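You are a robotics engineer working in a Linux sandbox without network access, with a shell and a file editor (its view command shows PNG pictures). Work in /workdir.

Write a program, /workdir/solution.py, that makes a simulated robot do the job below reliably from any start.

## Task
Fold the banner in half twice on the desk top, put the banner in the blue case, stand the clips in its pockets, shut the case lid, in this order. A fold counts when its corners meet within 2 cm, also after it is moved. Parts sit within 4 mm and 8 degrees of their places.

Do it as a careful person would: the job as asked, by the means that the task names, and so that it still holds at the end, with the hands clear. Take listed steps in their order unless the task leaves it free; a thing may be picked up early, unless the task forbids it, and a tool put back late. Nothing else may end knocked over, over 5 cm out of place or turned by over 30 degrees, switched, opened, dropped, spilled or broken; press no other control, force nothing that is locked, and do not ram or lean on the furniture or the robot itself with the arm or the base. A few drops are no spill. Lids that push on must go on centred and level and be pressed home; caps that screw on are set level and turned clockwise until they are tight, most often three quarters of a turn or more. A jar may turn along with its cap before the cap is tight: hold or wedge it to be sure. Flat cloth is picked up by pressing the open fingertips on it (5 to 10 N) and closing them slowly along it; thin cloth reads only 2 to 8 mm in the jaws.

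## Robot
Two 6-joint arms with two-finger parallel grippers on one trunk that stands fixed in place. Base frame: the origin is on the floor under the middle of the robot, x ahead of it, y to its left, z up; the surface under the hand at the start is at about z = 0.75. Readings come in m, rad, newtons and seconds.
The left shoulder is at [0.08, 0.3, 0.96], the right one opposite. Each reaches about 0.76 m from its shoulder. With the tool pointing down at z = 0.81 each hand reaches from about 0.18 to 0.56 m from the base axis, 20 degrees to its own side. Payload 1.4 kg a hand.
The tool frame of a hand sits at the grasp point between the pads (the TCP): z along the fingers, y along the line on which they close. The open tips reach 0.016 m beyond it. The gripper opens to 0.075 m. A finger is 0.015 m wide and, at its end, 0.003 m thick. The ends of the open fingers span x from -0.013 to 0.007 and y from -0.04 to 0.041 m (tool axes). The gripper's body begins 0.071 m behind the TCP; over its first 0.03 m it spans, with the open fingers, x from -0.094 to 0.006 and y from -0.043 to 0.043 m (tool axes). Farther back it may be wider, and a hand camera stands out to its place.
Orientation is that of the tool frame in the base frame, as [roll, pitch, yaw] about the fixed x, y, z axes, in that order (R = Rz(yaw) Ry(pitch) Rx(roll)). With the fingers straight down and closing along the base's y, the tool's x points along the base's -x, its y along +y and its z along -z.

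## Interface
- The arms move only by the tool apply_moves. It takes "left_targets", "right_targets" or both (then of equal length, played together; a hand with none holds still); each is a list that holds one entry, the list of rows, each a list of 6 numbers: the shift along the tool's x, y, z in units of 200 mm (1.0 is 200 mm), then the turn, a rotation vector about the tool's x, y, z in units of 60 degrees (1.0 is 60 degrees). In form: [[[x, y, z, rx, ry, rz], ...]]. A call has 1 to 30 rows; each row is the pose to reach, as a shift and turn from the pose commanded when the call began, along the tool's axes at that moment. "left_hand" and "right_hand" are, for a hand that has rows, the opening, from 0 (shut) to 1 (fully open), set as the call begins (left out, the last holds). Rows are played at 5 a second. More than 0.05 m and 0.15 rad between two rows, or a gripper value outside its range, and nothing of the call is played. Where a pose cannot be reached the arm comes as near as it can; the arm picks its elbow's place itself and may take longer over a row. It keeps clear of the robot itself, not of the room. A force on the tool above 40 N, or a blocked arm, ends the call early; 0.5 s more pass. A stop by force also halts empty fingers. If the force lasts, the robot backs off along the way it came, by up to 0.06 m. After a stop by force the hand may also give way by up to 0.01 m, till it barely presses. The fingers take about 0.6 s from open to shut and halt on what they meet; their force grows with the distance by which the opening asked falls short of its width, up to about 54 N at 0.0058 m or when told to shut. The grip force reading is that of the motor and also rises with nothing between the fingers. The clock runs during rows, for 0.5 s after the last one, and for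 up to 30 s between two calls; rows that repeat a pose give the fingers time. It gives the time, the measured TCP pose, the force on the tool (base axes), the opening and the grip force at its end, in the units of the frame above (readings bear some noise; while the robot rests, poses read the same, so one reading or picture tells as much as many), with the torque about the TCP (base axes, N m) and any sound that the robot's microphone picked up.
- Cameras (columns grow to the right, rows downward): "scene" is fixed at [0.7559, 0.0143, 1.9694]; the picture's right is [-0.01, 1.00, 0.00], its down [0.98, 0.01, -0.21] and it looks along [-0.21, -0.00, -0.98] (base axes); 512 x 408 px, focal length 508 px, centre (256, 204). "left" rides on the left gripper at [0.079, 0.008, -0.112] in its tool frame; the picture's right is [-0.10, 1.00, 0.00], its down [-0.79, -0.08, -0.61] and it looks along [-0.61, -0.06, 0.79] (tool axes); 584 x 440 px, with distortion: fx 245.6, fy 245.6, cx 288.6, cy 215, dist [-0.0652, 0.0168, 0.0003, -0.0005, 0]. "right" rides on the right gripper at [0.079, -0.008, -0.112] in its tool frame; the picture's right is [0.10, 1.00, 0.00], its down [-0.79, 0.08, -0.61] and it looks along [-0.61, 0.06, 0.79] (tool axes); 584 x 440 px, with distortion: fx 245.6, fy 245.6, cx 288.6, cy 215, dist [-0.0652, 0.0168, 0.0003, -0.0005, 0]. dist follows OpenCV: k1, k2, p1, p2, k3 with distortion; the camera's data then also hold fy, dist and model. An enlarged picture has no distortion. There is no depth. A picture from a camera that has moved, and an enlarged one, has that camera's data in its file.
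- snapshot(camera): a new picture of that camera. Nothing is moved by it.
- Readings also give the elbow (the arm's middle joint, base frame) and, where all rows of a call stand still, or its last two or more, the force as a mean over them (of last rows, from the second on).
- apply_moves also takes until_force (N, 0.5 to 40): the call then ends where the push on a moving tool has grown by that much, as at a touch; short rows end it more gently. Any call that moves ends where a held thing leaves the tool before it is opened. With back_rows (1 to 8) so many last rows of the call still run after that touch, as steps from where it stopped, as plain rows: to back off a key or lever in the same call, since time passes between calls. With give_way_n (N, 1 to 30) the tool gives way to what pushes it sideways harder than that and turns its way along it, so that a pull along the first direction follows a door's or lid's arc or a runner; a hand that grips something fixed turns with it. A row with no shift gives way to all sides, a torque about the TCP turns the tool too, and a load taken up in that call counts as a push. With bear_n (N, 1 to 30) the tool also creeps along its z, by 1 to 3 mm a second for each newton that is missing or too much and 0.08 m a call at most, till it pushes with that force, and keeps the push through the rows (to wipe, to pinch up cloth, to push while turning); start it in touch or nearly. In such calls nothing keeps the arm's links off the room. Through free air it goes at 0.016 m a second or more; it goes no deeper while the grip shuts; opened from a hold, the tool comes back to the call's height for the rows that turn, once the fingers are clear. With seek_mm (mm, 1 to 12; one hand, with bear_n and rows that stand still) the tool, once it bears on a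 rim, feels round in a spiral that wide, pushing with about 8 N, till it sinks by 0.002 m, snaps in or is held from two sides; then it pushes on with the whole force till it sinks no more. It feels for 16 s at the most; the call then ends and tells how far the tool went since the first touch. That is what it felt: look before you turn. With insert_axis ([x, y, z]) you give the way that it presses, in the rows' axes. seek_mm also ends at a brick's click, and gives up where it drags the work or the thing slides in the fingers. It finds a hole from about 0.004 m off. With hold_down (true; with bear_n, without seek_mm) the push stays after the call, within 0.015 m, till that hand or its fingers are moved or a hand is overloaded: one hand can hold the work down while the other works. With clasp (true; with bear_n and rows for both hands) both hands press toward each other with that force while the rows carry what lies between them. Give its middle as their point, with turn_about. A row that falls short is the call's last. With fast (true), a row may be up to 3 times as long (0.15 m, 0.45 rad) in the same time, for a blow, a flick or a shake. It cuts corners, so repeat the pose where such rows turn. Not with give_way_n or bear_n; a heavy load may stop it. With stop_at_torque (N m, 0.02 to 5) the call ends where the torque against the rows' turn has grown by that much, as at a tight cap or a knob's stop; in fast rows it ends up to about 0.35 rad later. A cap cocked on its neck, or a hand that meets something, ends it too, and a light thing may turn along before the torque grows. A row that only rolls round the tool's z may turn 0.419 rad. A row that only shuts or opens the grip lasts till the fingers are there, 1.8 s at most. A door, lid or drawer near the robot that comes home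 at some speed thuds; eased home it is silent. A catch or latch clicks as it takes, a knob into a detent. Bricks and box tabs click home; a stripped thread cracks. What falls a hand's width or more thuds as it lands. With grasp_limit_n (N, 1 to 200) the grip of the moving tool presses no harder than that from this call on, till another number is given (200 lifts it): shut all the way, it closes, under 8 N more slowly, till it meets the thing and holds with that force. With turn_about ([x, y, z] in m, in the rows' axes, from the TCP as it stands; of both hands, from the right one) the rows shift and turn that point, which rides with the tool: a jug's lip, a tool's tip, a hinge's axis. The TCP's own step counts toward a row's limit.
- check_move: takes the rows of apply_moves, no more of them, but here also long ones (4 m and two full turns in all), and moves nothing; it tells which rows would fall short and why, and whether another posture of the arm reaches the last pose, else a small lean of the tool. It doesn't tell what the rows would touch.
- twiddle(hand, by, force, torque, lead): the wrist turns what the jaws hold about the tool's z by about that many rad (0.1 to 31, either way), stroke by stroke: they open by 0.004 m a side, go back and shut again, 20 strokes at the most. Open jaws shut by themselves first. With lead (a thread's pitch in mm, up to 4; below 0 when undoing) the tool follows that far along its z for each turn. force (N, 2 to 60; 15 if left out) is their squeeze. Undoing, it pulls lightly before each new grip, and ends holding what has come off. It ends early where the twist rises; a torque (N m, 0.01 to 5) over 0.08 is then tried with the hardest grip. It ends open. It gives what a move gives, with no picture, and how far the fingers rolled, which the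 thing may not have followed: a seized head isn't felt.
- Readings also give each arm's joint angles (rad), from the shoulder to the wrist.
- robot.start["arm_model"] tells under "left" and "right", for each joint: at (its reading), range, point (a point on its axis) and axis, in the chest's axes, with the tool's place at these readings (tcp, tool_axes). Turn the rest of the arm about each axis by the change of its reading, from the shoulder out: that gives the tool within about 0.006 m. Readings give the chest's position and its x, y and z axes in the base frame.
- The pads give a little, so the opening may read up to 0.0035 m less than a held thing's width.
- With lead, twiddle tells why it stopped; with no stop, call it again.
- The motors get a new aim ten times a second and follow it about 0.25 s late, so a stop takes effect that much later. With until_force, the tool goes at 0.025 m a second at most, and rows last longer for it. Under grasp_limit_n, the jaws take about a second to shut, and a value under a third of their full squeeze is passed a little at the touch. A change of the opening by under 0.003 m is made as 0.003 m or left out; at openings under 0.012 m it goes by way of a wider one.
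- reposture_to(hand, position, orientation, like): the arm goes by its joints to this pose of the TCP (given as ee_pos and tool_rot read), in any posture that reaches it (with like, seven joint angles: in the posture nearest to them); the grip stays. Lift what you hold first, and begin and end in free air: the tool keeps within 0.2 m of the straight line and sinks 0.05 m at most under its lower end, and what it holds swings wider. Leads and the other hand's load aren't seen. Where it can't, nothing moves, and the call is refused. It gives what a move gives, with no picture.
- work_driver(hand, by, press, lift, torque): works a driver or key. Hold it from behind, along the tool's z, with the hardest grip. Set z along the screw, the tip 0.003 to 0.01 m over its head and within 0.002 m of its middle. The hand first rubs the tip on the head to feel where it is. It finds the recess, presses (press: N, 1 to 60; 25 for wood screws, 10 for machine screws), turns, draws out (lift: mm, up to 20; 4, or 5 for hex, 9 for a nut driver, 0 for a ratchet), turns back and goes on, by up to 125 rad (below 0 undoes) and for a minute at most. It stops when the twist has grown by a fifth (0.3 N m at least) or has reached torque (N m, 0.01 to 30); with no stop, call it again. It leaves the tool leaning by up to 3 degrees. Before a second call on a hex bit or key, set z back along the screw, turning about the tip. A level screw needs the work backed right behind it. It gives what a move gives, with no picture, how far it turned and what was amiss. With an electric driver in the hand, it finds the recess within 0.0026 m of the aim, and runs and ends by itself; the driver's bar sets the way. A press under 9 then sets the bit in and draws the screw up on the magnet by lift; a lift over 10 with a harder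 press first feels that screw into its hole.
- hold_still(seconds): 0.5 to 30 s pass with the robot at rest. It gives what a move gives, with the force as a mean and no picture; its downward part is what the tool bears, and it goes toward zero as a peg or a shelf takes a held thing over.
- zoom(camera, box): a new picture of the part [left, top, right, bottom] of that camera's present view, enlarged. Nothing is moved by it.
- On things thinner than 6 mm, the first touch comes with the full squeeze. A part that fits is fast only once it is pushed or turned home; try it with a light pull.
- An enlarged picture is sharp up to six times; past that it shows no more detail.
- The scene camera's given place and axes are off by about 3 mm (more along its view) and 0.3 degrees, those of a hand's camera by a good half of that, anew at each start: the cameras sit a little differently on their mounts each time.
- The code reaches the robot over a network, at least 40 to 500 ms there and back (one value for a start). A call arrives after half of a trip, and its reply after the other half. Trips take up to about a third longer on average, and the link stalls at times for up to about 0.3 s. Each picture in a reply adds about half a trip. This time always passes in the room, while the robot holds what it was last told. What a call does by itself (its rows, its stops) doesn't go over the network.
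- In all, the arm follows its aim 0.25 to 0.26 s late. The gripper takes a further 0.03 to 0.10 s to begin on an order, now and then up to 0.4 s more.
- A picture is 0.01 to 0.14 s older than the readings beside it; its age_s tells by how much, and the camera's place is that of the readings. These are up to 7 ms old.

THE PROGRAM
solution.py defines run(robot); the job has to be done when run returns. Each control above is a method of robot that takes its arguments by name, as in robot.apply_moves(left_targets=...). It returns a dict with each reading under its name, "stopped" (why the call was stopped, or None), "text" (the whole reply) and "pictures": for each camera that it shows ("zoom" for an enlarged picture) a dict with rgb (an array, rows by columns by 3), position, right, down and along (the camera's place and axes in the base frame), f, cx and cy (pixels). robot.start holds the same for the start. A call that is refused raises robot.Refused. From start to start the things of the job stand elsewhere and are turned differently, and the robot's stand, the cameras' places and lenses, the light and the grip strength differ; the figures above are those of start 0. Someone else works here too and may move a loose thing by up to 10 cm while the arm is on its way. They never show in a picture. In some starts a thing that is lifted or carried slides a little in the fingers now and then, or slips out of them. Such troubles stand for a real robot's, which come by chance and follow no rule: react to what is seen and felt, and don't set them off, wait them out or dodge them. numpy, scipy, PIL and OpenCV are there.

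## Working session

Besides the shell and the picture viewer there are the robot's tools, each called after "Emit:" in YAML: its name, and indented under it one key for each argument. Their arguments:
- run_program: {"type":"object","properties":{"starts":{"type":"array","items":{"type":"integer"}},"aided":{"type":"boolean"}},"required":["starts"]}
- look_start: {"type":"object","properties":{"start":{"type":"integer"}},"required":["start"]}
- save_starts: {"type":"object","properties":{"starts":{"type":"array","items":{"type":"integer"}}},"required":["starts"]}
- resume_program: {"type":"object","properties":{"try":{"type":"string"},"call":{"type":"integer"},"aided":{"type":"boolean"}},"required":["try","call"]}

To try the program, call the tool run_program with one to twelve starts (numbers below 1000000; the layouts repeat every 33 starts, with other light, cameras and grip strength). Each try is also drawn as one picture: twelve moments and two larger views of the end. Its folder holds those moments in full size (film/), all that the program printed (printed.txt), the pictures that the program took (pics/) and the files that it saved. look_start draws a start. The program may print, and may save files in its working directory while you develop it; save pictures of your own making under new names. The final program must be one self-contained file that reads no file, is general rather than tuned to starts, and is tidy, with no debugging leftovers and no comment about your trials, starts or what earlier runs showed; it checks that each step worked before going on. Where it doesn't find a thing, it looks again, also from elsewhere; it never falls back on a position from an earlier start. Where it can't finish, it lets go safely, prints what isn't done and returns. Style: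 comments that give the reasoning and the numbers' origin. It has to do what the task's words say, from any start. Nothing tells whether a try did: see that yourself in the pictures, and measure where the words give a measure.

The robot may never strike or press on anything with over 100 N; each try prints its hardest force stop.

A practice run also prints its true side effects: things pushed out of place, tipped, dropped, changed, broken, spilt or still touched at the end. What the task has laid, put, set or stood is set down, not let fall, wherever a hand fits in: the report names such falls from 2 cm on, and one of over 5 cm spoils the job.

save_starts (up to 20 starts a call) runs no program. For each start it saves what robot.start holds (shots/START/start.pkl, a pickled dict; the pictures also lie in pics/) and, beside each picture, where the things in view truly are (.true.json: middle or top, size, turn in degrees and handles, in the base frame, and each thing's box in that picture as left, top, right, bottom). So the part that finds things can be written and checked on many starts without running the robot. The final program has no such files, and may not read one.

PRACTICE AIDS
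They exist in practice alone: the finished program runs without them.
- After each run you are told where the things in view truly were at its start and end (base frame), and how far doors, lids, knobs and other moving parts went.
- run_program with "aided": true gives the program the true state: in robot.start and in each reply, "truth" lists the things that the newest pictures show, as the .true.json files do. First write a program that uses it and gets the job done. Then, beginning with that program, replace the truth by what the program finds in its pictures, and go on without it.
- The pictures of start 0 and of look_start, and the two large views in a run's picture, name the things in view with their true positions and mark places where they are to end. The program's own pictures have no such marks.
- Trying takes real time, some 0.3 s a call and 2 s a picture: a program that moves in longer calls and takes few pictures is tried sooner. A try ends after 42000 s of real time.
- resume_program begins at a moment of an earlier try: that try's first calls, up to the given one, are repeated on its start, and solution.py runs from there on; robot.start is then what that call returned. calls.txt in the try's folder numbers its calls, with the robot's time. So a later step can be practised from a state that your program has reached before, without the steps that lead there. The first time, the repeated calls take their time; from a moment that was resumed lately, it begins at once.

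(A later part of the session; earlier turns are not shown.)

View /workdir/v/a.png

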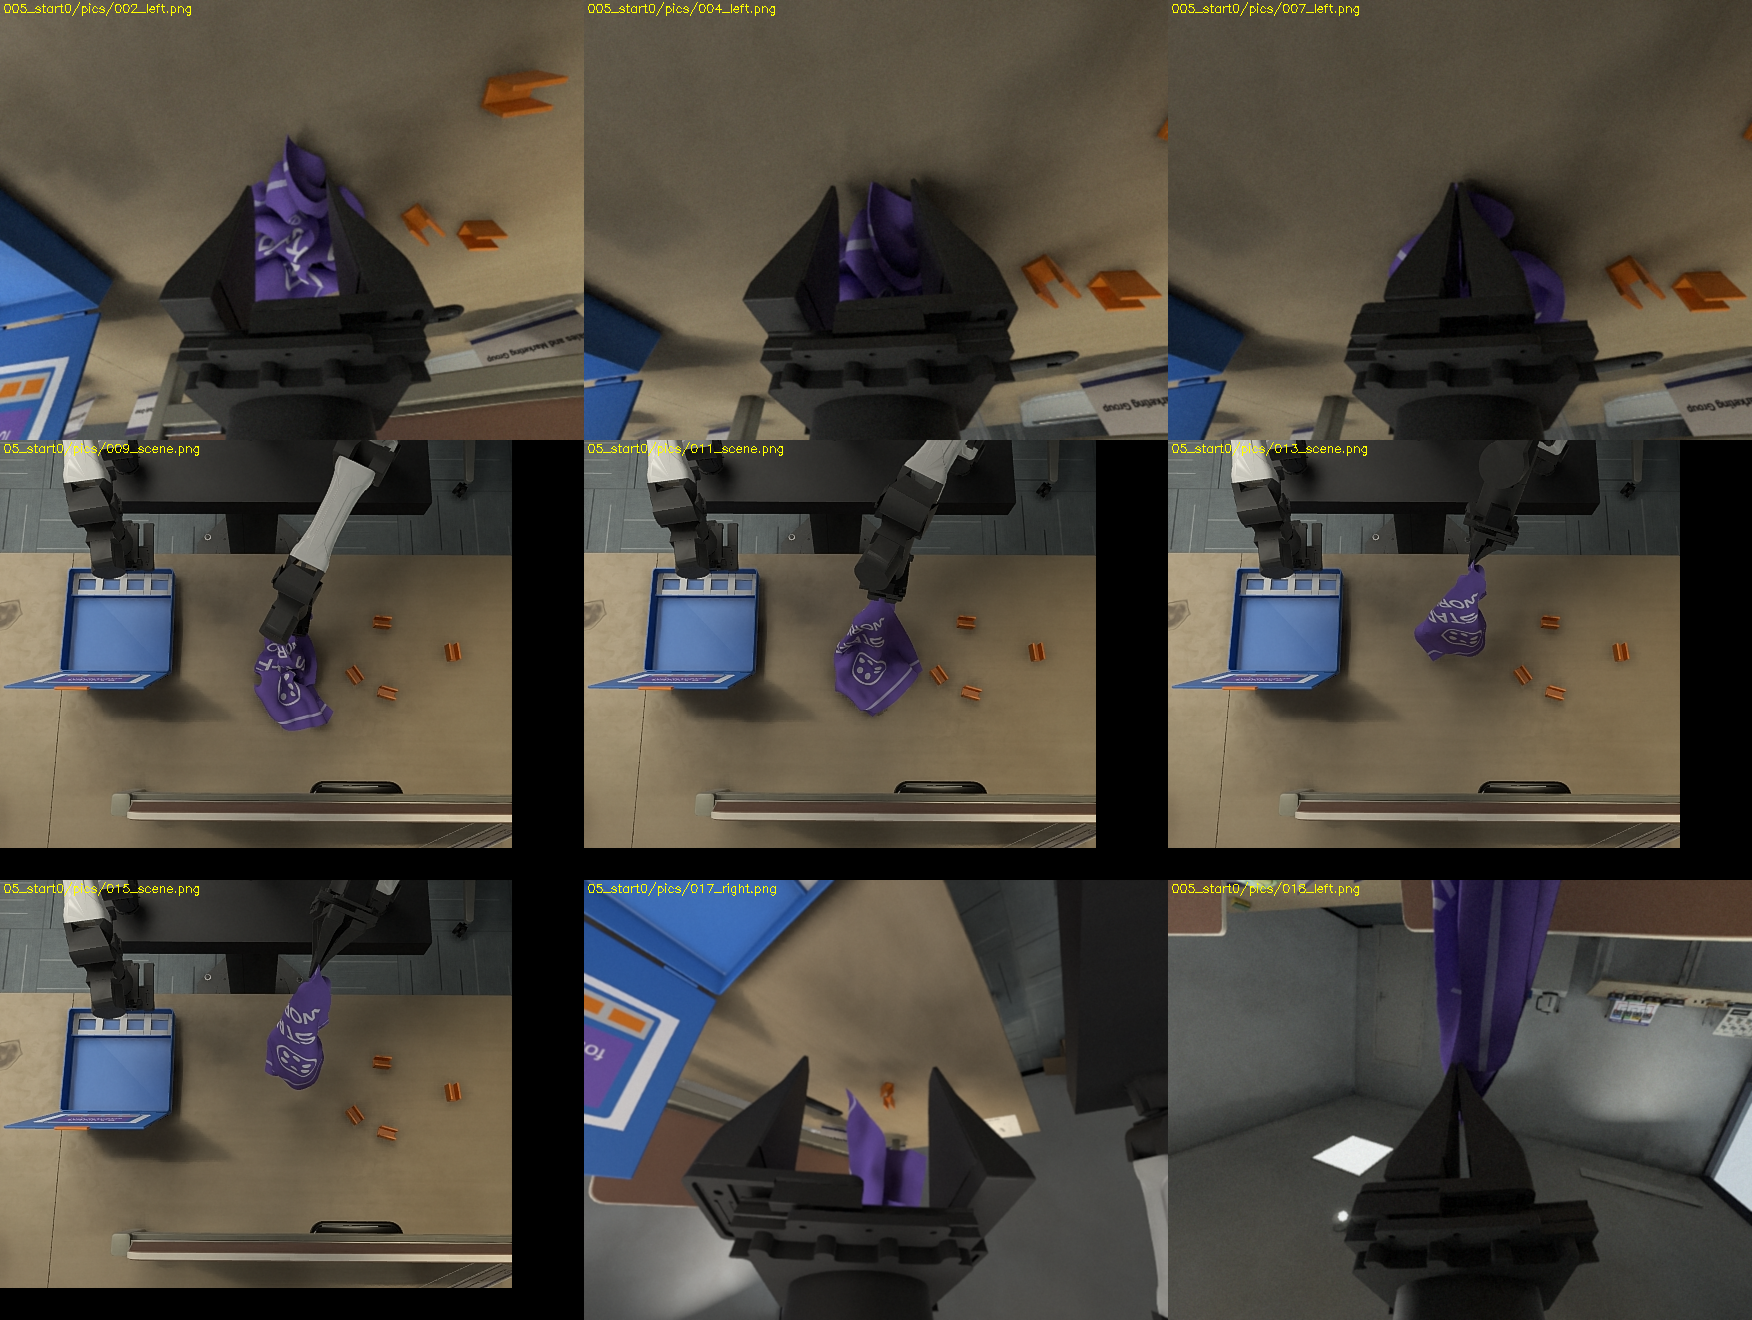

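```bash
cd /workdir; which gcc cc g++ clang tcc rustc go; python3 -c "
import sys,pkgutil
print([m.name for m in pkgutil.iter_modules() if 'site-packages' in str(m.module_finder)])
import cv2,numpy,scipy; print(cv2.__version__,numpy.__version__,scipy.__version__)"
cat > dev/poseerr.py <<'E'
import json,pickle,numpy as np,cv2,itertools
from scipy.optimize import least_squares
from scipy.spatial.transform import Rotation as Rot
for s in range(33):
    p=pickle.load(open(f'shots/{s}/start.pkl','rb'))
    c=p['pictures']['left']; T=json.load(open(f'shots/{s}/pics/000_left.true.json'))['things']
    cl=[t for t in T if t['name']=='orange banner clip' and 'box' in t and t['box'][0]>2 and t['box'][1]>2 and t['box'][2]<580]
    if len(cl)<3: continue
    R0=np.array([c['right'],c['down'],c['along']]).T; tcp=np.array(p['left_ee_pos'])
    K=np.array([[c['f'],0,c['cx']],[0,c['fy'],c['cy']],[0,0,1]])
    def res(x):
        dR=Rot.from_rotvec(x[:3]).as_matrix(); R=dR@R0; o=tcp+dR@(c['position']-tcp)+x[3:]
        out=[]
        for t in cl:
            P=np.array(list(itertools.product([-.02,.02],[-.0125,.0125],[-.015,.015])))@Rot.from_euler('z',t['yaw'],degrees=True).as_matrix().T+t['centre']
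            u=cv2.projectPoints((P-o)@R,np.zeros(3),np.zeros(3),K,c['dist'])[0][:,0]
            out+=list(np.r_[u.min(0),u.max(0)]-t['box'])
        return np.array(out)
    r=least_squares(res,np.zeros(6),loss='soft_l1',x_scale=[.05]*3+[.01]*3)
    print(s,len(cl),'rot',np.degrees(r.x[:3]).round(1),'tcp',(r.x[3:]*1000).round(1),'res',np.median(abs(r.fun)).round(1),abs(r.fun).max().round(0),c['f'],c['rgb'].shape)
E
python3 dev/poseerr.py
```

```text
['OpenGL', 'PIL', 'absl', 'etils', 'fsspec', 'glfw', 'importlib_resources', 'mujoco', 'numpy', 'scipy', 'typing_extensions', 'zipp']
4.12.0 2.3.5 1.16.1
0 4 rot [ 1.6 -1.   1.6] tcp [-1.  -0.7  0.7] res 0.3 1.0 245.6 (440, 584, 3)
1 3 rot [-1.  -1.7  3.4] tcp [-2.9 -2.2  1.5] res 0.2 1.0 245.6 (440, 584, 3)
2 4 rot [ 3.1 -4.   5. ] tcp [-6.3 10.   5.5] res 0.4 15.0 245.6 (440, 584, 3)
3 3 rot [-1.5 -4.9  0.3] tcp [ 0.8 -2.4  3. ] res 0.5 2.0 245.6 (440, 584, 3)
4 4 rot [1.2 2.6 0.5] tcp [-3.6 -1.1  8.5] res 0.5 4.0 245.6 (440, 584, 3)
8 4 rot [ 1.4 -0.1 -0.6] tcp [-0.5 -0.8  3.5] res 0.5 2.0 245.6 (440, 584, 3)
9 3 rot [-1.9  4.3 -2. ] tcp [3.5 0.5 6.6] res 0.3 1.0 245.6 (440, 584, 3)
11 3 rot [-5.8  3.4  2.2] tcp [  5.6 -12.6 -13.3] res 0.3 1.0 245.6 (440, 584, 3)
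13 4 rot [ 1.6 -1.2  2.9] tcp [-8.5  7.6  5.7] res 0.4 16.0 245.6 (440, 584, 3)
15 3 rot [-4.3  8.9 -0.3] tcp [-0.7 -9.1 42.5] res 0.9 16.0 245.6 (440, 584, 3)
17 4 rot [-1.3  2.2  3.7] tcp [-0.  -2.6  3.2] res 0.4 19.0 245.6 (440, 584, 3)
18 4 rot [0.4 0.5 0.4] tcp [-1.2  2.   1.3] res 0.6 6.0 245.6 (440, 584, 3)
19 3 rot [ 1.5  0.5 -4.2] tcp [-0.7 -1.4  0.9] res 0.3 1.0 245.6 (440, 584, 3)
20 4 rot [ 0.2  2.7 -0.6] tcp [-1.  -9.8  2.8] res 0.4 12.0 245.6 (440, 584, 3)
21 4 rot [-0.5  0.9  1.3] tcp [0.8 1.9 3.2] res 0.3 17.0 245.6 (440, 584, 3)
25 4 rot [-1.9 -0.8  1.7] tcp [ 1.1 -2.8 -1.7] res 0.4 15.0 245.6 (440, 584, 3)
27 3 rot [-3.1 -1.2 -2.4] tcp [-38.8  29.7  37.3] res 0.8 9.0 245.6 (440, 584, 3)
29 4 rot [ 1.1 -1.7 -1.7] tcp [-5.1  0.3 -1.7] res 0.7 15.0 245.6 (440, 584, 3)
32 4 rot [-3.3  4.5  0.1] tcp [  3.7 -19.6   3.9] res 0.7 25.0 245.6 (440, 584, 3)which: no gcc in (/usr/local/sbin:/usr/local/bin:/usr/sbin:/usr/bin:/sbin:/bin)
which: no cc in (/usr/local/sbin:/usr/local/bin:/usr/sbin:/usr/bin:/sbin:/bin)
which: no g++ in (/usr/local/sbin:/usr/local/bin:/usr/sbin:/usr/bin:/sbin:/bin)
which: no clang in (/usr/local/sbin:/usr/local/bin:/usr/sbin:/usr/bin:/sbin:/bin)
which: no tcc in (/usr/local/sbin:/usr/local/bin:/usr/sbin:/usr/bin:/sbin:/bin)
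which: no rustc in (/usr/local/sbin:/usr/local/bin:/usr/sbin:/usr/bin:/sbin:/bin)
which: no go in (/usr/local/sbin:/usr/local/bin:/usr/sbin:/usr/bin:/sbin:/bin)
```

```bash
cd /workdir
mkdir -p src; cat > src/10_motion.py <<'E'
import numpy as np
import cv2
from scipy import ndimage
from scipy.optimize import least_squares
from scipy.spatial.transform import Rotation

# ---------------------------------------------------------------------------------------------
# Geometry of the arms
# ---------------------------------------------------------------------------------------------

HANDS = ("left", "right")
SIDE = {"left": 1.0, "right": -1.0}
OTHER = {"left": "right", "right": "left"}
DESK_Z = 0.75
TIP = 0.016  # the fingertips reach this far beyond the TCP
FULL_GAP = 0.075
UP = np.array([0.0, 0.0, 1.0])
POINTING_DOWN = np.diag([-1.0, 1.0, -1.0])

# Link sizes and joint ranges, read off robot.start["arm_model"].
ARM_ROOT = {hand: np.array([0.06, 0.3 * SIDE[hand]]) for hand in HANDS}
SHOULDER_OUT, SHOULDER_Z = 0.02, 0.96
UPPER_ARM, FOREARM, WRIST_LINK, ELBOW_ZERO = 0.264, 0.2523, 0.074, 0.240
WRIST_TO_TCP = np.array([0.0437, 0.0, 0.1664])
JOINT_LOW = np.array([-2.58, -1.536, 0.30, -1.536, -1.536, -2.059])
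JOINT_HIGH = np.array([2.58, 2.059, 3.054, 1.536, 1.536, 2.059])


class Trouble(Exception):
    """A step failed in a way that the program cannot mend."""


def unit(v):
    return np.asarray(v, float) / (np.linalg.norm(v) + 1e-12)


def norm(v):
    return float(np.linalg.norm(v))


def wrap(angle, period=2 * np.pi):
    return (angle + period / 2) % period - period / 2


def bearing(v):
    return float(np.arctan2(v[1], v[0]))


def heading(angle):
    return np.array([np.cos(angle), np.sin(angle)])


def across(v):
    """The plane vector v turned a quarter turn to the left."""
    return np.array([-v[1], v[0]])


def at(xy, height):
    """The point this high above the desk."""
    return np.array([xy[0], xy[1], DESK_Z + height])


def turn(rotvec):
    return Rotation.from_rotvec(rotvec).as_matrix()


def turn_between(a, b):
    """Rotation vector, in base axes, that takes orientation a to b."""
    return Rotation.from_matrix(b @ a.T).as_rotvec()


def tool(yaw, tilt=0.0, toward=None):
    """Fingers down, closing across the direction yaw, then swung out by tilt toward a bearing."""
    toward = yaw if toward is None else toward
    axis = np.array([np.sin(toward), -np.cos(toward), 0.0])
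    return turn(axis * tilt) @ turn(UP * yaw) @ POINTING_DOWN


def outward(hand, point):
    """The bearing of a point as seen from the arm's first joint."""
    return bearing(np.asarray(point)[:2] - ARM_ROOT[hand])


def joint_room(hand, position, axes):
    """How far (rad) the joint nearest to a limit stays from it at this pose; below 0 if out of reach."""
    wrist = position - axes @ WRIST_TO_TCP
    swing = outward(hand, wrist)
    local = turn(-UP * swing) @ axes
    sideways = np.arcsin(np.clip(local[1, 2], -1, 1))
    pitch = np.arctan2(local[0, 2], local[2, 2]) % (2 * np.pi)
    unrolled = turn([0, pitch, 0]) @ turn([-sideways, 0, 0])
    roll = bearing((unrolled.T @ local)[:, 0])
    out = norm(wrist[:2] - ARM_ROOT[hand]) - SHOULDER_OUT - WRIST_LINK * np.sin(pitch)
    up = wrist[2] - SHOULDER_Z - WRIST_LINK * np.cos(pitch)
    span = np.hypot(out, up)
    if span >= UPPER_ARM + FOREARM:
        return -0.1 - 10 * (span - UPPER_ARM - FOREARM)
    bend = np.arccos(np.clip((span**2 - UPPER_ARM**2 - FOREARM**2) / (2 * UPPER_ARM * FOREARM), -1, 1))
    shoulder = np.arctan2(out, up) - np.arctan2(FOREARM * np.sin(bend), UPPER_ARM + FOREARM * np.cos(bend))
    elbow = bend + ELBOW_ZERO
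    joints = np.array([swing, shoulder, elbow, wrap(pitch - shoulder - elbow), sideways, roll])
    return float(np.minimum(joints - JOINT_LOW, JOINT_HIGH - joints).min())


def blend(a, b, share):
    return a[0] + (b[0] - a[0]) * share, turn(turn_between(a[1], b[1]) * share) @ a[1]


class Arms:
    """Turns poses in the base frame into the relative rows that apply_moves takes."""

    def __init__(self, robot):
        self.robot = robot
        self.state = robot.start
        self.aim = {hand: self.pose(hand) for hand in HANDS}

    def pose(self, hand):
        axes = Rotation.from_euler("xyz", self.state[hand + "_tool_rot"]).as_matrix()
        return np.array(self.state[hand + "_ee_pos"]), axes

    def gap(self, hand):
        return self.state[hand + "_finger_gap"]

    def play(self, rows, gaps=None, **options):
        """One call. After a stop or a feeling move the command is no longer known, so the reading stands in."""
        request = {}
        for hand, poses in rows.items():
            origin, axes = self.aim[hand]
            request[hand + "_targets"] = [[
                (axes.T @ (p - origin) / 0.2).tolist() + (axes.T @ turn_between(axes, r) / (np.pi / 3)).tolist()
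                for p, r in poses]]
        for hand, gap in (gaps or {}).items():
            request[hand + "_hand"] = float(np.clip(gap / FULL_GAP, 0, 1))
        self.state = self.robot.apply_moves(**request, **options)
        unknown = self.state["stopped"] or "bear_n" in options or "give_way_n" in options
        for hand, poses in rows.items():
            self.aim[hand] = self.pose(hand) if unknown else poses[-1]
        return self.state["stopped"]

    def follow(self, paths, speed=0.24, gaps=None, wait=0, **options):
        """Move the hands in step through their waypoints; speed is in m/s, or a list with one for each leg."""
        legs = len(next(iter(paths.values())))
        speeds = np.broadcast_to(speed, legs)
        rows = {hand: [] for hand in paths}
        for leg in range(legs):
            ends = {hand: (path[leg - 1] if leg else self.aim[hand], path[leg]) for hand, path in paths.items()}
            # Rows last 0.2 s and may turn 3 rad for each metre that they may shift.
            length = max(max(norm(b[0] - a[0]), norm(turn_between(a[1], b[1])) / 3) for a, b in ends.values())
            count = max(1, int(np.ceil(length / (0.2 * speeds[leg]))))
            for hand, (a, b) in ends.items():
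                rows[hand] += [blend(a, b, (k + 1) / count) for k in range(count)]
        for poses in rows.values():
            poses += [poses[-1]] * wait
        if speeds.max() > 0.245:
            options["fast"] = True
        for first in range(0, len(next(iter(rows.values()))), 30):
            stopped = self.play({hand: poses[first:first + 30] for hand, poses in rows.items()}, gaps, **options)
            if stopped:
                return stopped
        return None

    def go(self, hand, *waypoints, gap=None, **options):
        return self.follow({hand: list(waypoints)}, gaps=None if gap is None else {hand: gap}, **options)

    def grip(self, gaps, **options):
        return self.play({hand: [self.aim[hand]] for hand in gaps}, gaps, **options)
E
cat > dev/dbg.py <<'E'
import time as _time, pickle as _pickle
_T0=_time.time()
def thing(r,name): return [t for t in r.get('truth',[]) if t['name']==name]
def show(a,tag,hands=HANDS):
    for h in hands:
        p,R=a.pose(h)
        print(f"[{a.state['time']}|{_time.time()-_T0:.0f}]",tag,h[0],p,'err',np.round((p-a.aim[h][0])*1000,1),np.round(np.degrees(turn_between(a.aim[h][1],R)),1),'F',a.state[h+'_force'],'gap',a.gap(h),a.state['stopped'] or '')
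def ban(r,tag=''):
    t=thing(r,'banner')
    if t:
        print('  ban',tag,t[0]['own_corners'],t[0]['lies_open'],t[0]['top_z']); return np.array(t[0]['own_corners'])
def proj0(c,p):
    d=np.array(p)-c['position']; z=d@c['along']
    return np.array([c['cx']+c['f']*(d@c['right'])/z,c['cy']+c['f']*(d@c['down'])/z])
def zoom_at(robot,c,p,half):
    u=proj0(c,p); r=half*c['f']/((np.array(p)-c['position'])@c['along'])
    box=[max(0,int(u[0]-r)),max(0,int(u[1]-r)),min(512,int(u[0]+r)),min(408,int(u[1]+r))]
    return robot.zoom(camera='scene',box=box)
def lean(hand,p,yaw=None,tmin=0.0,room=0.25):
    o=outward(hand,p)
    for t in np.arange(tmin,1.5,0.05):
        R=tool(o if yaw is None else yaw,t,o)
        if joint_room(hand,np.array(p),R)>room: return np.array(p),R
    print('unreachable',hand,p); return np.array(p),tool(o if yaw is None else yaw,0.6,o)
E
cat > dev/e3.py <<'E'
def run(robot):
    a=Arms(robot); cam=robot.start['pictures']['scene']
    C=ban(robot.start); case=np.array(thing(robot.start,'blue case')[0]['centre'])
    h='left' if C[0][1]>0 else 'right'; o=OTHER[h]
    g=C[0]+0.012*unit(C.mean(0)-C[0])
    home=lambda k:(np.array([0.2,0.45*SIDE[k],1.0]),tool(0.6*SIDE[k]))
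    p,R=lean(h,at(g,0.02))
    a.follow({h:[(a.aim[h][0]+[0,0,0.04],a.aim[h][1]),(at(g,0.12),R)],o:[(a.aim[o][0]+[0,0,0.04],a.aim[o][1]),home(o)]},speed=0.4,gaps={h:0.045}); show(a,'hover',[h])
    a.go(h,(at(g,0.018),R),speed=0.15); show(a,'down',[h])
    a.grip({h:0}); show(a,'shut',[h])
    y=case[1]+0.33
    up=lean(h,[0.52,y,1.17],tmin=0.5)
    a.go(h,lean(h,[g[0]+0.03,g[1],0.95]),up,speed=0.24); show(a,'up',[h])
    ban(robot.snapshot(camera='scene'))
    a.go(h,lean(h,[0.44,y,0.97]),lean(h,[0.36,y,0.84]),lean(h,[case[0]-0.14,y,0.79]),speed=0.24); show(a,'dragged',[h])
    a.grip({h:0.04})
    a.go(h,(a.aim[h][0]+[0,0,0.08],a.aim[h][1]),home(h),speed=[0.24,0.5]); show(a,'away',[h])
    ban(zoom_at(robot,cam,[case[0]+0.08,y,0.75],0.27))
    show(a,'pic',[h])
    a.grip({h:0.075}); show(a,'idle',[h])
    robot.hold_still(seconds=2); show(a,'idle2',[h])
E
cat > dev/last.sh <<'E'
#!/bin/bash
# prints the printed.txt of the last N runs
for R in $(ls -d runs/* | tail -${1:-1}); do echo "== $R"; cut -c1-${2:-220} $R/printed.txt; done
E
chmod +x dev/last.sh
cat src/10_motion.py dev/dbg.py dev/e3.py > solution.py
python3 - <<'E'
exec(open('/workdir/solution.py').read())
import pickle
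for s in (0,2,13):
    d=pickle.load(open(f'/workdir/shots/{s}/start.pkl','rb'))
    class R: start=d
    a=Arms(R)
    print(d['left_joint angles'],joint_room('left',*a.pose('left')))
for t in (0,.2,.4,.5,.6,.7,.8):
    print(t,[max([x for x in np.arange(.2,.9,.005) if joint_room('left',np.array([x,.3,z]),tool(0,t))>.15] or [0]).round(3) for z in (.766,.85,.95,1.05)])
E
```

```text
[0.0, 0.469, 0.0, 1.634, 1.037, 1.573, -0.009] 0.49830483384457436
[-0.803, 0.454, 0.0, 1.621, 1.056, 1.574, -0.789] 0.48004089320904564
[-1.056, 0.426, 0.0, 1.677, 1.021, 1.58, -1.044] 0.5125766144622843
Traceback (most recent call last):
  File "<stdin>", line 9, in <module>
AttributeError: 'int' object has no attribute 'round'
```

Emit:
run_program:
  starts: [1,2,3,5,8,12]
  aided: true

```text
start 1: the program ran to its end; ended at 16 s after 11 calls; force stops 0; side effects: none; picture: runs/006_start1/film.png
truly, at the start (base frame, m): banner middle [0.502, 0.054, 0.767], its own corners [[0.371, 0.095, 0.752], [0.44, 0.039, 0.752], [0.577, 0.075, 0.751], [0.599, 0.141, 0.752]], 26% lying open; desk top top [0.535, 0.01, 0.75], turned -90.0 degrees; banner case top [0.466, -0.315, 0.754], turned -90.0 degrees; orange banner clip middle [0.315, 0.32, 0.765], turned 0.0 degrees; orange banner clip middle [0.495, 0.275, 0.765], turned 41.0 degrees; orange banner clip middle [0.507, 0.459, 0.765], turned 25.0 degrees; orange banner clip middle [0.372, 0.443, 0.765], turned -131.0 degrees; case lid middle [0.601, -0.315, 0.924], turned to 105.0 degrees (shut 0.0, open 105.0); blue case middle [0.435, -0.315, 0.772], turned -90.0 degrees
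truly, at the end (base frame, m): banner middle [0.427, 0.015, 0.766], its own corners [[0.261, 0.016, 0.751], [0.381, -0.065, 0.752], [0.596, -0.017, 0.751], [0.476, 0.001, 0.751]], 30% lying open; desk top top [0.535, 0.01, 0.75], turned -90.0 degrees; banner case top [0.466, -0.315, 0.754], turned -90.0 degrees; orange banner clip middle [0.315, 0.32, 0.765], turned 0.0 degrees; orange banner clip middle [0.495, 0.275, 0.765], turned 41.0 degrees; orange banner clip middle [0.507, 0.459, 0.765], turned 25.0 degrees; orange banner clip middle [0.372, 0.443, 0.765], turned -131.0 degrees; case lid middle [0.601, -0.315, 0.924], turned to 105.0 degrees (shut 0.0, open 105.0); blue case middle [0.435, -0.315, 0.772], turned -90.0 degrees
truly, parts that move: case lid turns from 0 (shut) to 105 (open) degrees: 105 at the start, 105 to 105 on the way, 105 at the end
  ban  [[0.371, 0.095, 0.752], [0.44, 0.039, 0.752], [0.577, 0.075, 0.751], [0.599, 0.141, 0.752]] 0.26 0.815
[1.6|5] hover l [0.377  0.0954 0.8755] err [-6.   1.1  5.5] [-0.5  0.3 -0.4] F [-6.2, 2.3, -0.1] gap 0.045 
[2.9|12] down l [0.382  0.0909 0.7767] err [-1.  -3.4  8.7] [-0.5  0.3 -0.4] F [-0.4, 0.2, 1.6] gap 0.045 
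[3.9|25] shut l [0.3849 0.0888 0.776 ] err [ 1.9 -5.5  8. ] [-1.  -0.4 -0.4] F [-2.1, 0.9, 1.5] gap 0.0019 
[6.5|65] up l [0.5123 0.0206 1.1766] err [-7.7  5.6  6.6] [-0.2  0.3 -0.3] F [-5.2, 4.6, -4.3] gap 0.0019 
  ban  [[0.508, 0.018, 1.155], [0.529, -0.011, 1.131], [0.605, -0.043, 0.859], [0.505, -0.007, 0.891]] 0.11 1.228
[9.3|102] dragged l [0.287  0.0253 0.781 ] err [-8.  10.3 -9. ] [ 3.   3.1 -0. ] F [3.3, -4.0, -2.8] gap 0.0019 
[12.2|126] away l [0.2037 0.4518 0.9963] err [ 3.7  1.8 -3.7] [ 2.3 -1.1  1.7] F [-2.6, -0.7, -1.7] gap 0.0398 
  ban  [[0.261, 0.016, 0.751], [0.381, -0.065, 0.752], [0.596, -0.017, 0.751], [0.476, 0.001, 0.751]] 0.3 0.8
[12.2|127] pic l [0.2037 0.4518 0.9963] err [ 3.7  1.8 -3.7] [ 2.3 -1.1  1.7] F [-2.6, -0.7, -1.7] gap 0.0398 
[13.2|130] idle l [0.1978 0.4483 0.9968] err [-2.2 -1.7 -3.2] [0.7 0.3 0.4] F [-2.1, -2.4, -2.0] gap 0.0749 
[13.2|137] idle2 l [0.1978 0.4483 0.9968] err [-2.2 -1.7 -3.2] [0.7 0.3 0.4] F [-2.1, -2.4, -2.0] gap 0.0749

start 2: the program ran to its end; ended at 21 s after 11 calls; force stops 0; side effects: none; picture: runs/006_start2/film.png
truly, at the start (base frame, m): banner middle [0.403, 0.177, 0.772], its own corners [[0.264, 0.204, 0.766], [0.35, 0.17, 0.751], [0.477, 0.211, 0.751], [0.357, 0.166, 0.805]], 22% lying open; desk top top [0.485, 0.06, 0.75], turned -90.0 degrees; banner case top [0.416, -0.265, 0.754], turned -90.0 degrees; orange banner clip middle [0.333, 0.458, 0.765], turned 155.0 degrees; orange banner clip middle [0.248, 0.49, 0.765], turned 132.0 degrees; orange banner clip middle [0.393, 0.419, 0.765], turned -73.0 degrees; orange banner clip middle [0.65, 0.471, 0.765], turned 80.0 degrees; case lid middle [0.551, -0.265, 0.924], turned to 105.0 degrees (shut 0.0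, open 105.0); blue case middle [0.385, -0.265, 0.772], turned -90.0 degrees; sheet of paper middle [0.37, 0.872, 0.75], its own corners [[0.483, 1.015, 0.75], [0.273, 1.026, 0.75], [0.257, 0.729, 0.75], [0.467, 0.718, 0.75]], 100% lying open; sheet of paper middle [0.455, 0.903, 0.751], its own corners [[0.61, 0.809, 0.75], [0.596, 1.018, 0.75], [0.3, 0.997, 0.751], [0.314, 0.788, 0.751]], 100% lying open
truly, at the end (base frame, m): banner middle [0.454, 0.017, 0.761], its own corners [[0.228, 0.051, 0.757], [0.463, 0.064, 0.751], [0.571, 0.047, 0.751], [0.498, 0.107, 0.766]], 37% lying open; desk top top [0.485, 0.06, 0.75], turned -90.0 degrees; banner case top [0.416, -0.265, 0.754], turned -90.0 degrees; orange banner clip middle [0.333, 0.458, 0.765], turned 155.0 degrees; orange banner clip middle [0.248, 0.49, 0.765], turned 132.0 degrees; orange banner clip middle [0.393, 0.419, 0.765], turned -73.0 degrees; orange banner clip middle [0.65, 0.471, 0.765], turned 80.0 degrees; case lid middle [0.551, -0.265, 0.924], turned to 105.0 degrees (shut 0.0, open 105.0); blue case middle [0.385, -0.265, 0.772], turned -90.0 degrees; place card middle [0.3, -0.79, 0.751], turned -85.0 degrees
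truly, parts that move: case lid turns from 0 (shut) to 105 (open) degrees: 105 at the start, 105 to 105 on the way, 105 at the end
  ban  [[0.264, 0.204, 0.766], [0.35, 0.17, 0.751], [0.477, 0.211, 0.751], [0.357, 0.166, 0.805]] 0.22 0.83
[1.9|5] hover l [0.2685 0.2063 0.8696] err [-7.3  4.3 -0.4] [ 0.3  1.7 -3.2] F [-3.7, 1.0, 0.0] gap 0.0451 
[3.6|12] down l [0.2717 0.202  0.7716] err [-4.1 -0.   3.6] [ 0.1  1.2 -0.6] F [-0.5, 0.4, 0.9] gap 0.0451 
[5.1|40] shut l [0.2782 0.199  0.7699] err [ 2.4 -3.   1.9] [-0.6 -0.4 -0.6] F [0.6, -1.0, 2.0] gap 0.0006 
[8.6|87] up l [0.5119 0.069  1.174 ] err [-8.1  4.   4. ] [-0.3  1.1  0.2] F [-4.4, 2.2, -3.4] gap 0.0006 
  ban  [[0.517, 0.058, 1.188], [0.504, 0.044, 0.935], [0.57, 0.044, 0.751], [0.462, 0.035, 0.837]] 0.1 1.207
[12.5|126] dragged l [0.2387 0.0756 0.7843] err [-6.3 10.6 -5.7] [ 2.6  2.2 -0.3] F [2.6, -2.7, -2.1] gap 0.0006 
[16.2|148] away l [0.2059 0.4535 0.9941] err [ 5.9  3.5 -5.9] [ 1.7 -0.6  1.1] F [-1.6, 0.5, -2.5] gap 0.0394 
  ban  [[0.228, 0.051, 0.757], [0.463, 0.064, 0.751], [0.571, 0.047, 0.751], [0.498, 0.107, 0.766]] 0.37 0.79
[16.2|151] pic l [0.2059 0.4535 0.9941] err [ 5.9  3.5 -5.9] [ 1.7 -0.6  1.1] F [-1.6, 0.5, -2.5] gap 0.0394 
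[18.1|155] idle l [0.1997 0.4505 0.9951] err [-0.3  0.5 -4.9] [0.3 0.4 0.4] F [-1.0, -0.3, -1.2] gap 0.0746 
[18.1|162] idle2 l [0.1997 0.4505 0.9951] err [-0.3  0.5 -4.9] [0.3 0.4 0.4] F [-1.0, -0.3, -1.2] gap 0.0746

start 3: the program ran to its end; ended at 16 s after 11 calls; force stops 0; side effects: none; picture: runs/006_start3/film.png
truly, at the start (base frame, m): banner middle [0.485, 0.092, 0.773], its own corners [[0.355, 0.111, 0.76], [0.431, 0.087, 0.751], [0.589, 0.081, 0.751], [0.458, 0.128, 0.796]], 23% lying open; desk top top [0.535, 0.01, 0.75], turned -90.0 degrees; banner case top [0.466, -0.315, 0.754], turned -90.0 degrees; orange banner clip middle [0.365, 0.334, 0.765], turned -121.0 degrees; orange banner clip middle [0.458, 0.289, 0.765], turned -152.0 degrees; orange banner clip middle [0.317, 0.443, 0.765], turned 8.0 degrees; orange banner clip middle [0.527, 0.344, 0.765], turned 117.0 degrees; case lid middle [0.601, -0.315, 0.924], turned to 105.0 degrees (shut 0.0, open 105.0); blue case middle [0.435, -0.315, 0.772], turned -90.0 degrees
truly, at the end (base frame, m): banner middle [0.485, 0.092, 0.772], its own corners [[0.361, 0.095, 0.751], [0.431, 0.087, 0.751], [0.589, 0.081, 0.751], [0.459, 0.127, 0.796]], 24% lying open; desk top top [0.535, 0.01, 0.75], turned -90.0 degrees; banner case top [0.466, -0.315, 0.754], turned -90.0 degrees; orange banner clip middle [0.365, 0.334, 0.765], turned -121.0 degrees; orange banner clip middle [0.458, 0.289, 0.765], turned -152.0 degrees; orange banner clip middle [0.317, 0.443, 0.765], turned 8.0 degrees; orange banner clip middle [0.527, 0.344, 0.765], turned 117.0 degrees; case lid middle [0.601, -0.315, 0.924], turned to 105.0 degrees (shut 0.0, open 105.0); blue case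 middle [0.435, -0.315, 0.772], turned -90.0 degrees
truly, parts that move: case lid turns from 0 (shut) to 105 (open) degrees: 105 at the start, 105 to 105 on the way, 105 at the end
  ban  [[0.355, 0.111, 0.76], [0.431, 0.087, 0.751], [0.589, 0.081, 0.751], [0.458, 0.128, 0.796]] 0.23 0.834
[1.8|5] hover l [0.3591 0.1107 0.8728] err [-7.8  0.8  2.8] [ 0.1  1.1 -0.8] F [-4.4, 1.6, -0.2] gap 0.045 
[3.1|13] down l [0.3633 0.1076 0.7778] err [-3.6 -2.3  9.8] [-0.1  0.7 -0.8] F [0.8, -0.2, 1.3] gap 0.045 
[4.1|23] shut l [0.3671 0.1049 0.7763] err [ 0.2 -5.   8.3] [-0.7 -0.4 -0.6] F [1.2, -1.0, 2.0] gap 0.0 
[6.8|33] up l [0.5144 0.0181 1.1702] err [-5.6  3.1  0.2] [-0.2  1.1  0.1] F [0.9, 0.1, 1.4] gap 0.0 
  ban  [[0.361, 0.095, 0.751], [0.431, 0.087, 0.751], [0.589, 0.081, 0.751], [0.459, 0.127, 0.796]] 0.24 0.834
[9.7|42] dragged l [0.2876 0.0262 0.7852] err [-7.4 11.2 -4.8] [ 2.9  2.1 -0.6] F [1.5, -3.3, -0.4] gap 0.0 
[12.6|49] away l [0.2056 0.4504 0.996 ] err [ 5.6  0.4 -4. ] [ 2.2 -1.1  2.1] F [-1.6, -0.3, -2.3] gap 0.04 
  ban  [[0.361, 0.095, 0.751], [0.431, 0.087, 0.751], [0.589, 0.081, 0.751], [0.459, 0.127, 0.796]] 0.24 0.834
[12.6|51] pic l [0.2056 0.4504 0.996 ] err [ 5.6  0.4 -4. ] [ 2.2 -1.1  2.1] F [-1.6, -0.3, -2.3] gap 0.04 
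[13.6|54] idle l [0.1984 0.4459 0.9976] err [-1.6 -4.1 -2.4] [0.6 0.3 0. ] F [-1.8, -3.7, -2.8] gap 0.075 
[13.6|60] idle2 l [0.1984 0.4459 0.9976] err [-1.6 -4.1 -2.4] [0.6 0.3 0. ] F [-1.8, -3.7, -2.8] gap 0.075

start 5: the program ran to its end; ended at 19 s after 11 calls; force stops 0; side effects: none; picture: runs/006_start5/film.png
truly, at the start (base frame, m): banner middle [0.571, -0.041, 0.766], its own corners [[0.43, -0.028, 0.779], [0.504, -0.056, 0.752], [0.67, -0.058, 0.751], [0.693, 0.071, 0.751]], 32% lying open; desk top top [0.585, -0.14, 0.75], turned -90.0 degrees; banner case top [0.516, -0.465, 0.754], turned -90.0 degrees; orange banner clip middle [0.542, 0.171, 0.765], turned -94.0 degrees; orange banner clip middle [0.361, 0.077, 0.765], turned 74.0 degrees; orange banner clip middle [0.729, 0.115, 0.765], turned -40.0 degrees; orange banner clip middle [0.405, 0.329, 0.765], turned 99.0 degrees; case lid middle [0.651, -0.465, 0.924], turned to 105.0 degrees (shut 0.0, open 105.0); blue case middle [0.485, -0.465, 0.772], turned -90.0 degrees; sheet of paper middle [0.47, 0.672, 0.75], its own corners [[0.583, 0.815, 0.75], [0.373, 0.826, 0.75], [0.357, 0.529, 0.75], [0.567, 0.518, 0.75]], 100% lying open
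truly, at the end (base frame, m): banner middle [0.57, -0.039, 0.765], its own corners [[0.419, -0.014, 0.767], [0.502, -0.056, 0.752], [0.67, -0.058, 0.751], [0.693, 0.071, 0.751]], 32% lying open; desk top top [0.585, -0.14, 0.75], turned -90.0 degrees; banner case top [0.516, -0.465, 0.754], turned -90.0 degrees; orange banner clip middle [0.542, 0.171, 0.765], turned -94.0 degrees; orange banner clip middle [0.361, 0.077, 0.765], turned 74.0 degrees; orange banner clip middle [0.729, 0.115, 0.765], turned -40.0 degrees; orange banner clip middle [0.405, 0.329, 0.765], turned 99.0 degrees; case lid middle [0.651, -0.465, 0.924], turned to 105.0 degrees (shut 0.0, open 105.0); blue case middle [0.485, -0.465, 0.772], turned -90.0 degrees; sheet of paper middle [0.47, 0.672, 0.75], its own corners [[0.583, 0.815, 0.75], [0.373, 0.826, 0.75], [0.357, 0.529, 0.75], [0.567, 0.518, 0.75]], 100% lying open
truly, parts that move: case lid turns from 0 (shut) to 105 (open) degrees: 105 at the start, 105 to 105 on the way, 105 at the end
  ban  [[0.43, -0.028, 0.779], [0.504, -0.056, 0.752], [0.67, -0.058, 0.751], [0.693, 0.071, 0.751]] 0.32 0.811
[1.7|5] hover r [ 0.4452 -0.0137  0.8721] err [ 3.4 13.5  2.1] [ 3.1 -3.2 -0. ] F [-6.3, -2.3, -1.7] gap 0.0449 
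[3.3|13] down r [ 0.441  -0.022   0.7808] err [-0.8  5.2 12.8] [ 0.7 -0.3 -0.2] F [-0.7, -0.7, 2.5] gap 0.0449 
[4.7|31] shut r [ 0.4438 -0.0205  0.7797] err [ 2.   6.7 11.7] [ 1.2 -0.8 -0.2] F [-1.4, -0.7, 0.9] gap 0.0 
[7.8|53] up r [ 0.521  -0.137   1.1626] err [ 1.  -2.  -7.4] [-0.5  1.1 -0.4] F [5.6, 1.9, 5.7] gap 0.0 
  ban  [[0.419, -0.014, 0.767], [0.502, -0.056, 0.752], [0.67, -0.058, 0.751], [0.693, 0.071, 0.751]] 0.32 0.803
[11.2|63] dragged r [ 0.3436 -0.1387  0.7972] err [-1.4 -3.7  7.2] [-0.1  0.4 -0.8] F [0.7, -0.2, 2.0] gap 0.0 
[14.5|72] away r [ 0.2092 -0.4556  0.9952] err [ 9.2 -5.6 -4.8] [-2.3 -2.  -1.7] F [-2.9, 0.7, -0.6] gap 0.0401 
  ban  [[0.419, -0.014, 0.767], [0.502, -0.056, 0.752], [0.67, -0.058, 0.751], [0.693, 0.071, 0.751]] 0.32 0.803
[14.5|74] pic r [ 0.2092 -0.4556  0.9952] err [ 9.2 -5.6 -4.8] [-2.3 -2.  -1.7] F [-2.9, 0.7, -0.6] gap 0.0401 
[16.2|78] idle r [ 0.2026 -0.4508  0.9951] err [ 2.6 -0.8 -4.9] [-0.6 -0.2 -0.6] F [-1.3, 2.1, -1.1] gap 0.0751 
[16.2|84] idle2 r [ 0.2026 -0.4508  0.9951] err [ 2.6 -0.8 -4.9] [-0.6 -0.2 -0.6] F [-1.3, 2.1, -1.1] gap 0.0751

start 8: the program ran to its end; ended at 17 s after 11 calls; force stops 1, the hardest at 40 N; side effects: none; picture: runs/006_start8/film.png
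truly, at the start (base frame, m): banner middle [0.443, 0.125, 0.774], its own corners [[0.339, 0.218, 0.768], [0.391, 0.145, 0.75], [0.534, 0.04, 0.751], [0.414, 0.158, 0.793]], 21% lying open; desk top top [0.535, 0.01, 0.75], turned -90.0 degrees; banner case top [0.466, -0.315, 0.754], turned -90.0 degrees; orange banner clip middle [0.317, 0.184, 0.765], turned 7.0 degrees; orange banner clip middle [0.586, 0.309, 0.765], turned -144.0 degrees; orange banner clip middle [0.576, 0.23, 0.765], turned 54.0 degrees; orange banner clip middle [0.39, 0.281, 0.765], turned -67.0 degrees; case lid middle [0.601, -0.315, 0.924], turned to 105.0 degrees (shut 0.0, open 105.0); blue case middle [0.435, -0.315, 0.772], turned -90.0 degrees
truly, at the end (base frame, m): banner middle [0.443, 0.125, 0.774], its own corners [[0.339, 0.218, 0.768], [0.391, 0.145, 0.75], [0.534, 0.04, 0.751], [0.414, 0.158, 0.793]], 21% lying open; desk top top [0.535, 0.01, 0.75], turned -90.0 degrees; banner case top [0.466, -0.315, 0.754], turned -90.0 degrees; orange banner clip middle [0.317, 0.189, 0.765], turned 3.0 degrees; orange banner clip middle [0.586, 0.309, 0.765], turned -144.0 degrees; orange banner clip middle [0.576, 0.23, 0.765], turned 54.0 degrees; orange banner clip middle [0.39, 0.281, 0.765], turned -67.0 degrees; case lid middle [0.601, -0.315, 0.924], turned to 105.0 degrees (shut 0.0, open 105.0); blue case middle [0.435, -0.315, 0.772], turned -90.0 degrees
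truly, parts that move: case lid turns from 0 (shut) to 105 (open) degrees: 105 at the start, 105 to 105 on the way, 105 at the end
  ban  [[0.339, 0.218, 0.768], [0.391, 0.145, 0.75], [0.534, 0.04, 0.751], [0.414, 0.158, 0.793]] 0.21 0.842
[1.6|5] hover l [0.3445 0.2111 0.8685] err [-3.1  1.4 -1.5] [ 0.8  2.  -0.6] F [4.5, -2.1, -0.5] gap 0.0449 
[3.2|9] down l [0.3416 0.2115 0.7952] err [0. 0. 0.] [0. 0. 0.] F [0.1, -0.8, 2.6] gap 0.0449 stopped in row 4 (left hand): the force on the tool passed its limit at 40 N (the readings are from after the stop); the commanded pose is now the measured one
[4.3|14] shut l [0.3399 0.2117 0.7956] err [-1.7  0.2  0.4] [-0.   0.4  0. ] F [-0.7, 0.6, 0.4] gap 0.0 
[7.3|24] up l [0.5091 0.0189 1.1682] err [-10.9   3.9  -1.8] [-0.3  1.6  0.2] F [-5.5, 4.3, -5.5] gap 0.0 
  ban  [[0.339, 0.218, 0.768], [0.391, 0.145, 0.75], [0.534, 0.04, 0.751], [0.414, 0.158, 0.793]] 0.21 0.842
[10.2|34] dragged l [0.2846 0.0271 0.7786] err [-10.4  12.1 -11.4] [3.2 3.1 0.5] F [2.8, -3.9, -2.3] gap 0.0 
[13.3|42] away l [0.2048 0.4555 0.996 ] err [ 4.8  5.5 -4. ] [ 2.4 -0.8  2. ] F [-2.4, -1.1, -2.3] gap 0.0401 
  ban  [[0.339, 0.218, 0.768], [0.391, 0.145, 0.75], [0.534, 0.04, 0.751], [0.414, 0.158, 0.793]] 0.21 0.842
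[13.3|44] pic l [0.2048 0.4555 0.996 ] err [ 4.8  5.5 -4. ] [ 2.4 -0.8  2. ] F [-2.4, -1.1, -2.3] gap 0.0401 
[14.4|46] idle l [0.1994 0.4497 0.9972] err [-0.6 -0.3 -2.8] [0.6 0.3 0.6] F [-1.7, -2.1, -2.3] gap 0.0751 
[14.4|52] idle2 l [0.1994 0.4497 0.9972] err [-0.6 -0.3 -2.8] [0.6 0.3 0.6] F [-1.7, -2.1, -2.3] gap 0.0751

start 12: the program ran to its end; ended at 21 s after 11 calls; force stops 0; side effects: none; picture: runs/006_start12/film.png
truly, at the start (base frame, m): banner middle [0.479, 0.157, 0.77], its own corners [[0.416, 0.285, 0.763], [0.43, 0.184, 0.752], [0.534, 0.08, 0.751], [0.601, 0.16, 0.773]], 26% lying open; desk top top [0.485, 0.06, 0.75], turned -90.0 degrees; banner case top [0.416, -0.265, 0.754], turned -90.0 degrees; orange banner clip middle [0.68, 0.359, 0.765], turned -88.0 degrees; orange banner clip middle [0.418, 0.354, 0.765], turned -57.0 degrees; orange banner clip middle [0.539, 0.441, 0.765], turned 163.0 degrees; orange banner clip middle [0.262, 0.31, 0.765], turned -105.0 degrees; case lid middle [0.551, -0.265, 0.924], turned to 105.0 degrees (shut 0.0, open 105.0); blue case middle [0.385, -0.265, 0.772], turned -90.0 degrees; right cable flap middle [0.792, 0.301, 0.752], turned to -0.0 degrees (shut 0.0, open 100.0)
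truly, at the end (base frame, m): banner middle [0.478, 0.158, 0.769], its own corners [[0.412, 0.292, 0.756], [0.43, 0.184, 0.752], [0.534, 0.08, 0.751], [0.601, 0.16, 0.773]], 26% lying open; desk top top [0.485, 0.06, 0.75], turned -90.0 degrees; banner case top [0.416, -0.265, 0.754], turned -90.0 degrees; orange banner clip middle [0.68, 0.359, 0.765], turned -88.0 degrees; orange banner clip middle [0.418, 0.354, 0.765], turned -57.0 degrees; orange banner clip middle [0.539, 0.441, 0.765], turned 163.0 degrees; orange banner clip middle [0.262, 0.31, 0.765], turned -105.0 degrees; case lid middle [0.551, -0.265, 0.924], turned to 105.0 degrees (shut 0.0, open 105.0); blue case middle [0.385, -0.265, 0.772], turned -90.0 degrees; place card middle [0.3, -0.79, 0.751], turned -85.0 degrees
truly, parts that move: case lid turns from 0 (shut) to 105 (open) degrees: 105 at the start, 105 to 105 on the way, 105 at the end; right cable flap turns from 0 (shut) to 100 (open) degrees: -0 at the start, -0 to -0 on the way, -0 at the end
  ban  [[0.416, 0.285, 0.763], [0.43, 0.184, 0.752], [0.534, 0.08, 0.751], [0.601, 0.16, 0.773]] 0.26 0.809
[1.7|5] hover l [0.4166 0.2774 0.8734] err [-6.5  2.1  3.4] [-0.   1.  -0.2] F [-6.8, 1.2, -0.3] gap 0.045 
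[3.4|13] down l [0.4235 0.276  0.7764] err [0.4 0.7 8.4] [-0.1  0.1 -0.2] F [0.1, 1.4, 1.5] gap 0.045 
[4.9|31] shut l [0.4276 0.2755 0.7745] err [4.5 0.2 6.5] [-0.1 -1.1 -0.2] F [1.7, 0.8, 1.7] gap 0.0 
[8.2|53] up l [0.5115 0.0655 1.1715] err [-8.5  0.5  1.5] [-0.5  0.9 -0.1] F [-6.5, 2.9, -5.5] gap 0.0 
  ban  [[0.412, 0.292, 0.756], [0.43, 0.184, 0.752], [0.534, 0.08, 0.751], [0.601, 0.16, 0.773]] 0.26 0.809
[12.1|65] dragged l [0.238  0.0734 0.7846] err [-7.   8.4 -5.4] [2.3 2.5 0.6] F [2.3, -2.5, -1.7] gap 0.0 
[16.2|76] away l [0.2062 0.4498 0.9962] err [ 6.2 -0.2 -3.8] [ 1.8 -0.8  0.7] F [-2.0, -1.1, -2.6] gap 0.04 
  ban  [[0.412, 0.292, 0.756], [0.43, 0.184, 0.752], [0.534, 0.08, 0.751], [0.601, 0.16, 0.773]] 0.26 0.809
[16.2|78] pic l [0.2062 0.4498 0.9962] err [ 6.2 -0.2 -3.8] [ 1.8 -0.8  0.7] F [-2.0, -1.1, -2.6] gap 0.04 
[18.1|81] idle l [0.201  0.4458 0.9976] err [ 1.  -4.2 -2.4] [0.4 0.3 0.5] F [-2.6, -2.2, -2.4] gap 0.075 
[18.1|88] idle2 l [0.201  0.4458 0.9976] err [ 1.  -4.2 -2.4] [0.4 0.3 0.5] F [-2.6, -2.2, -2.4] gap 0.075
```

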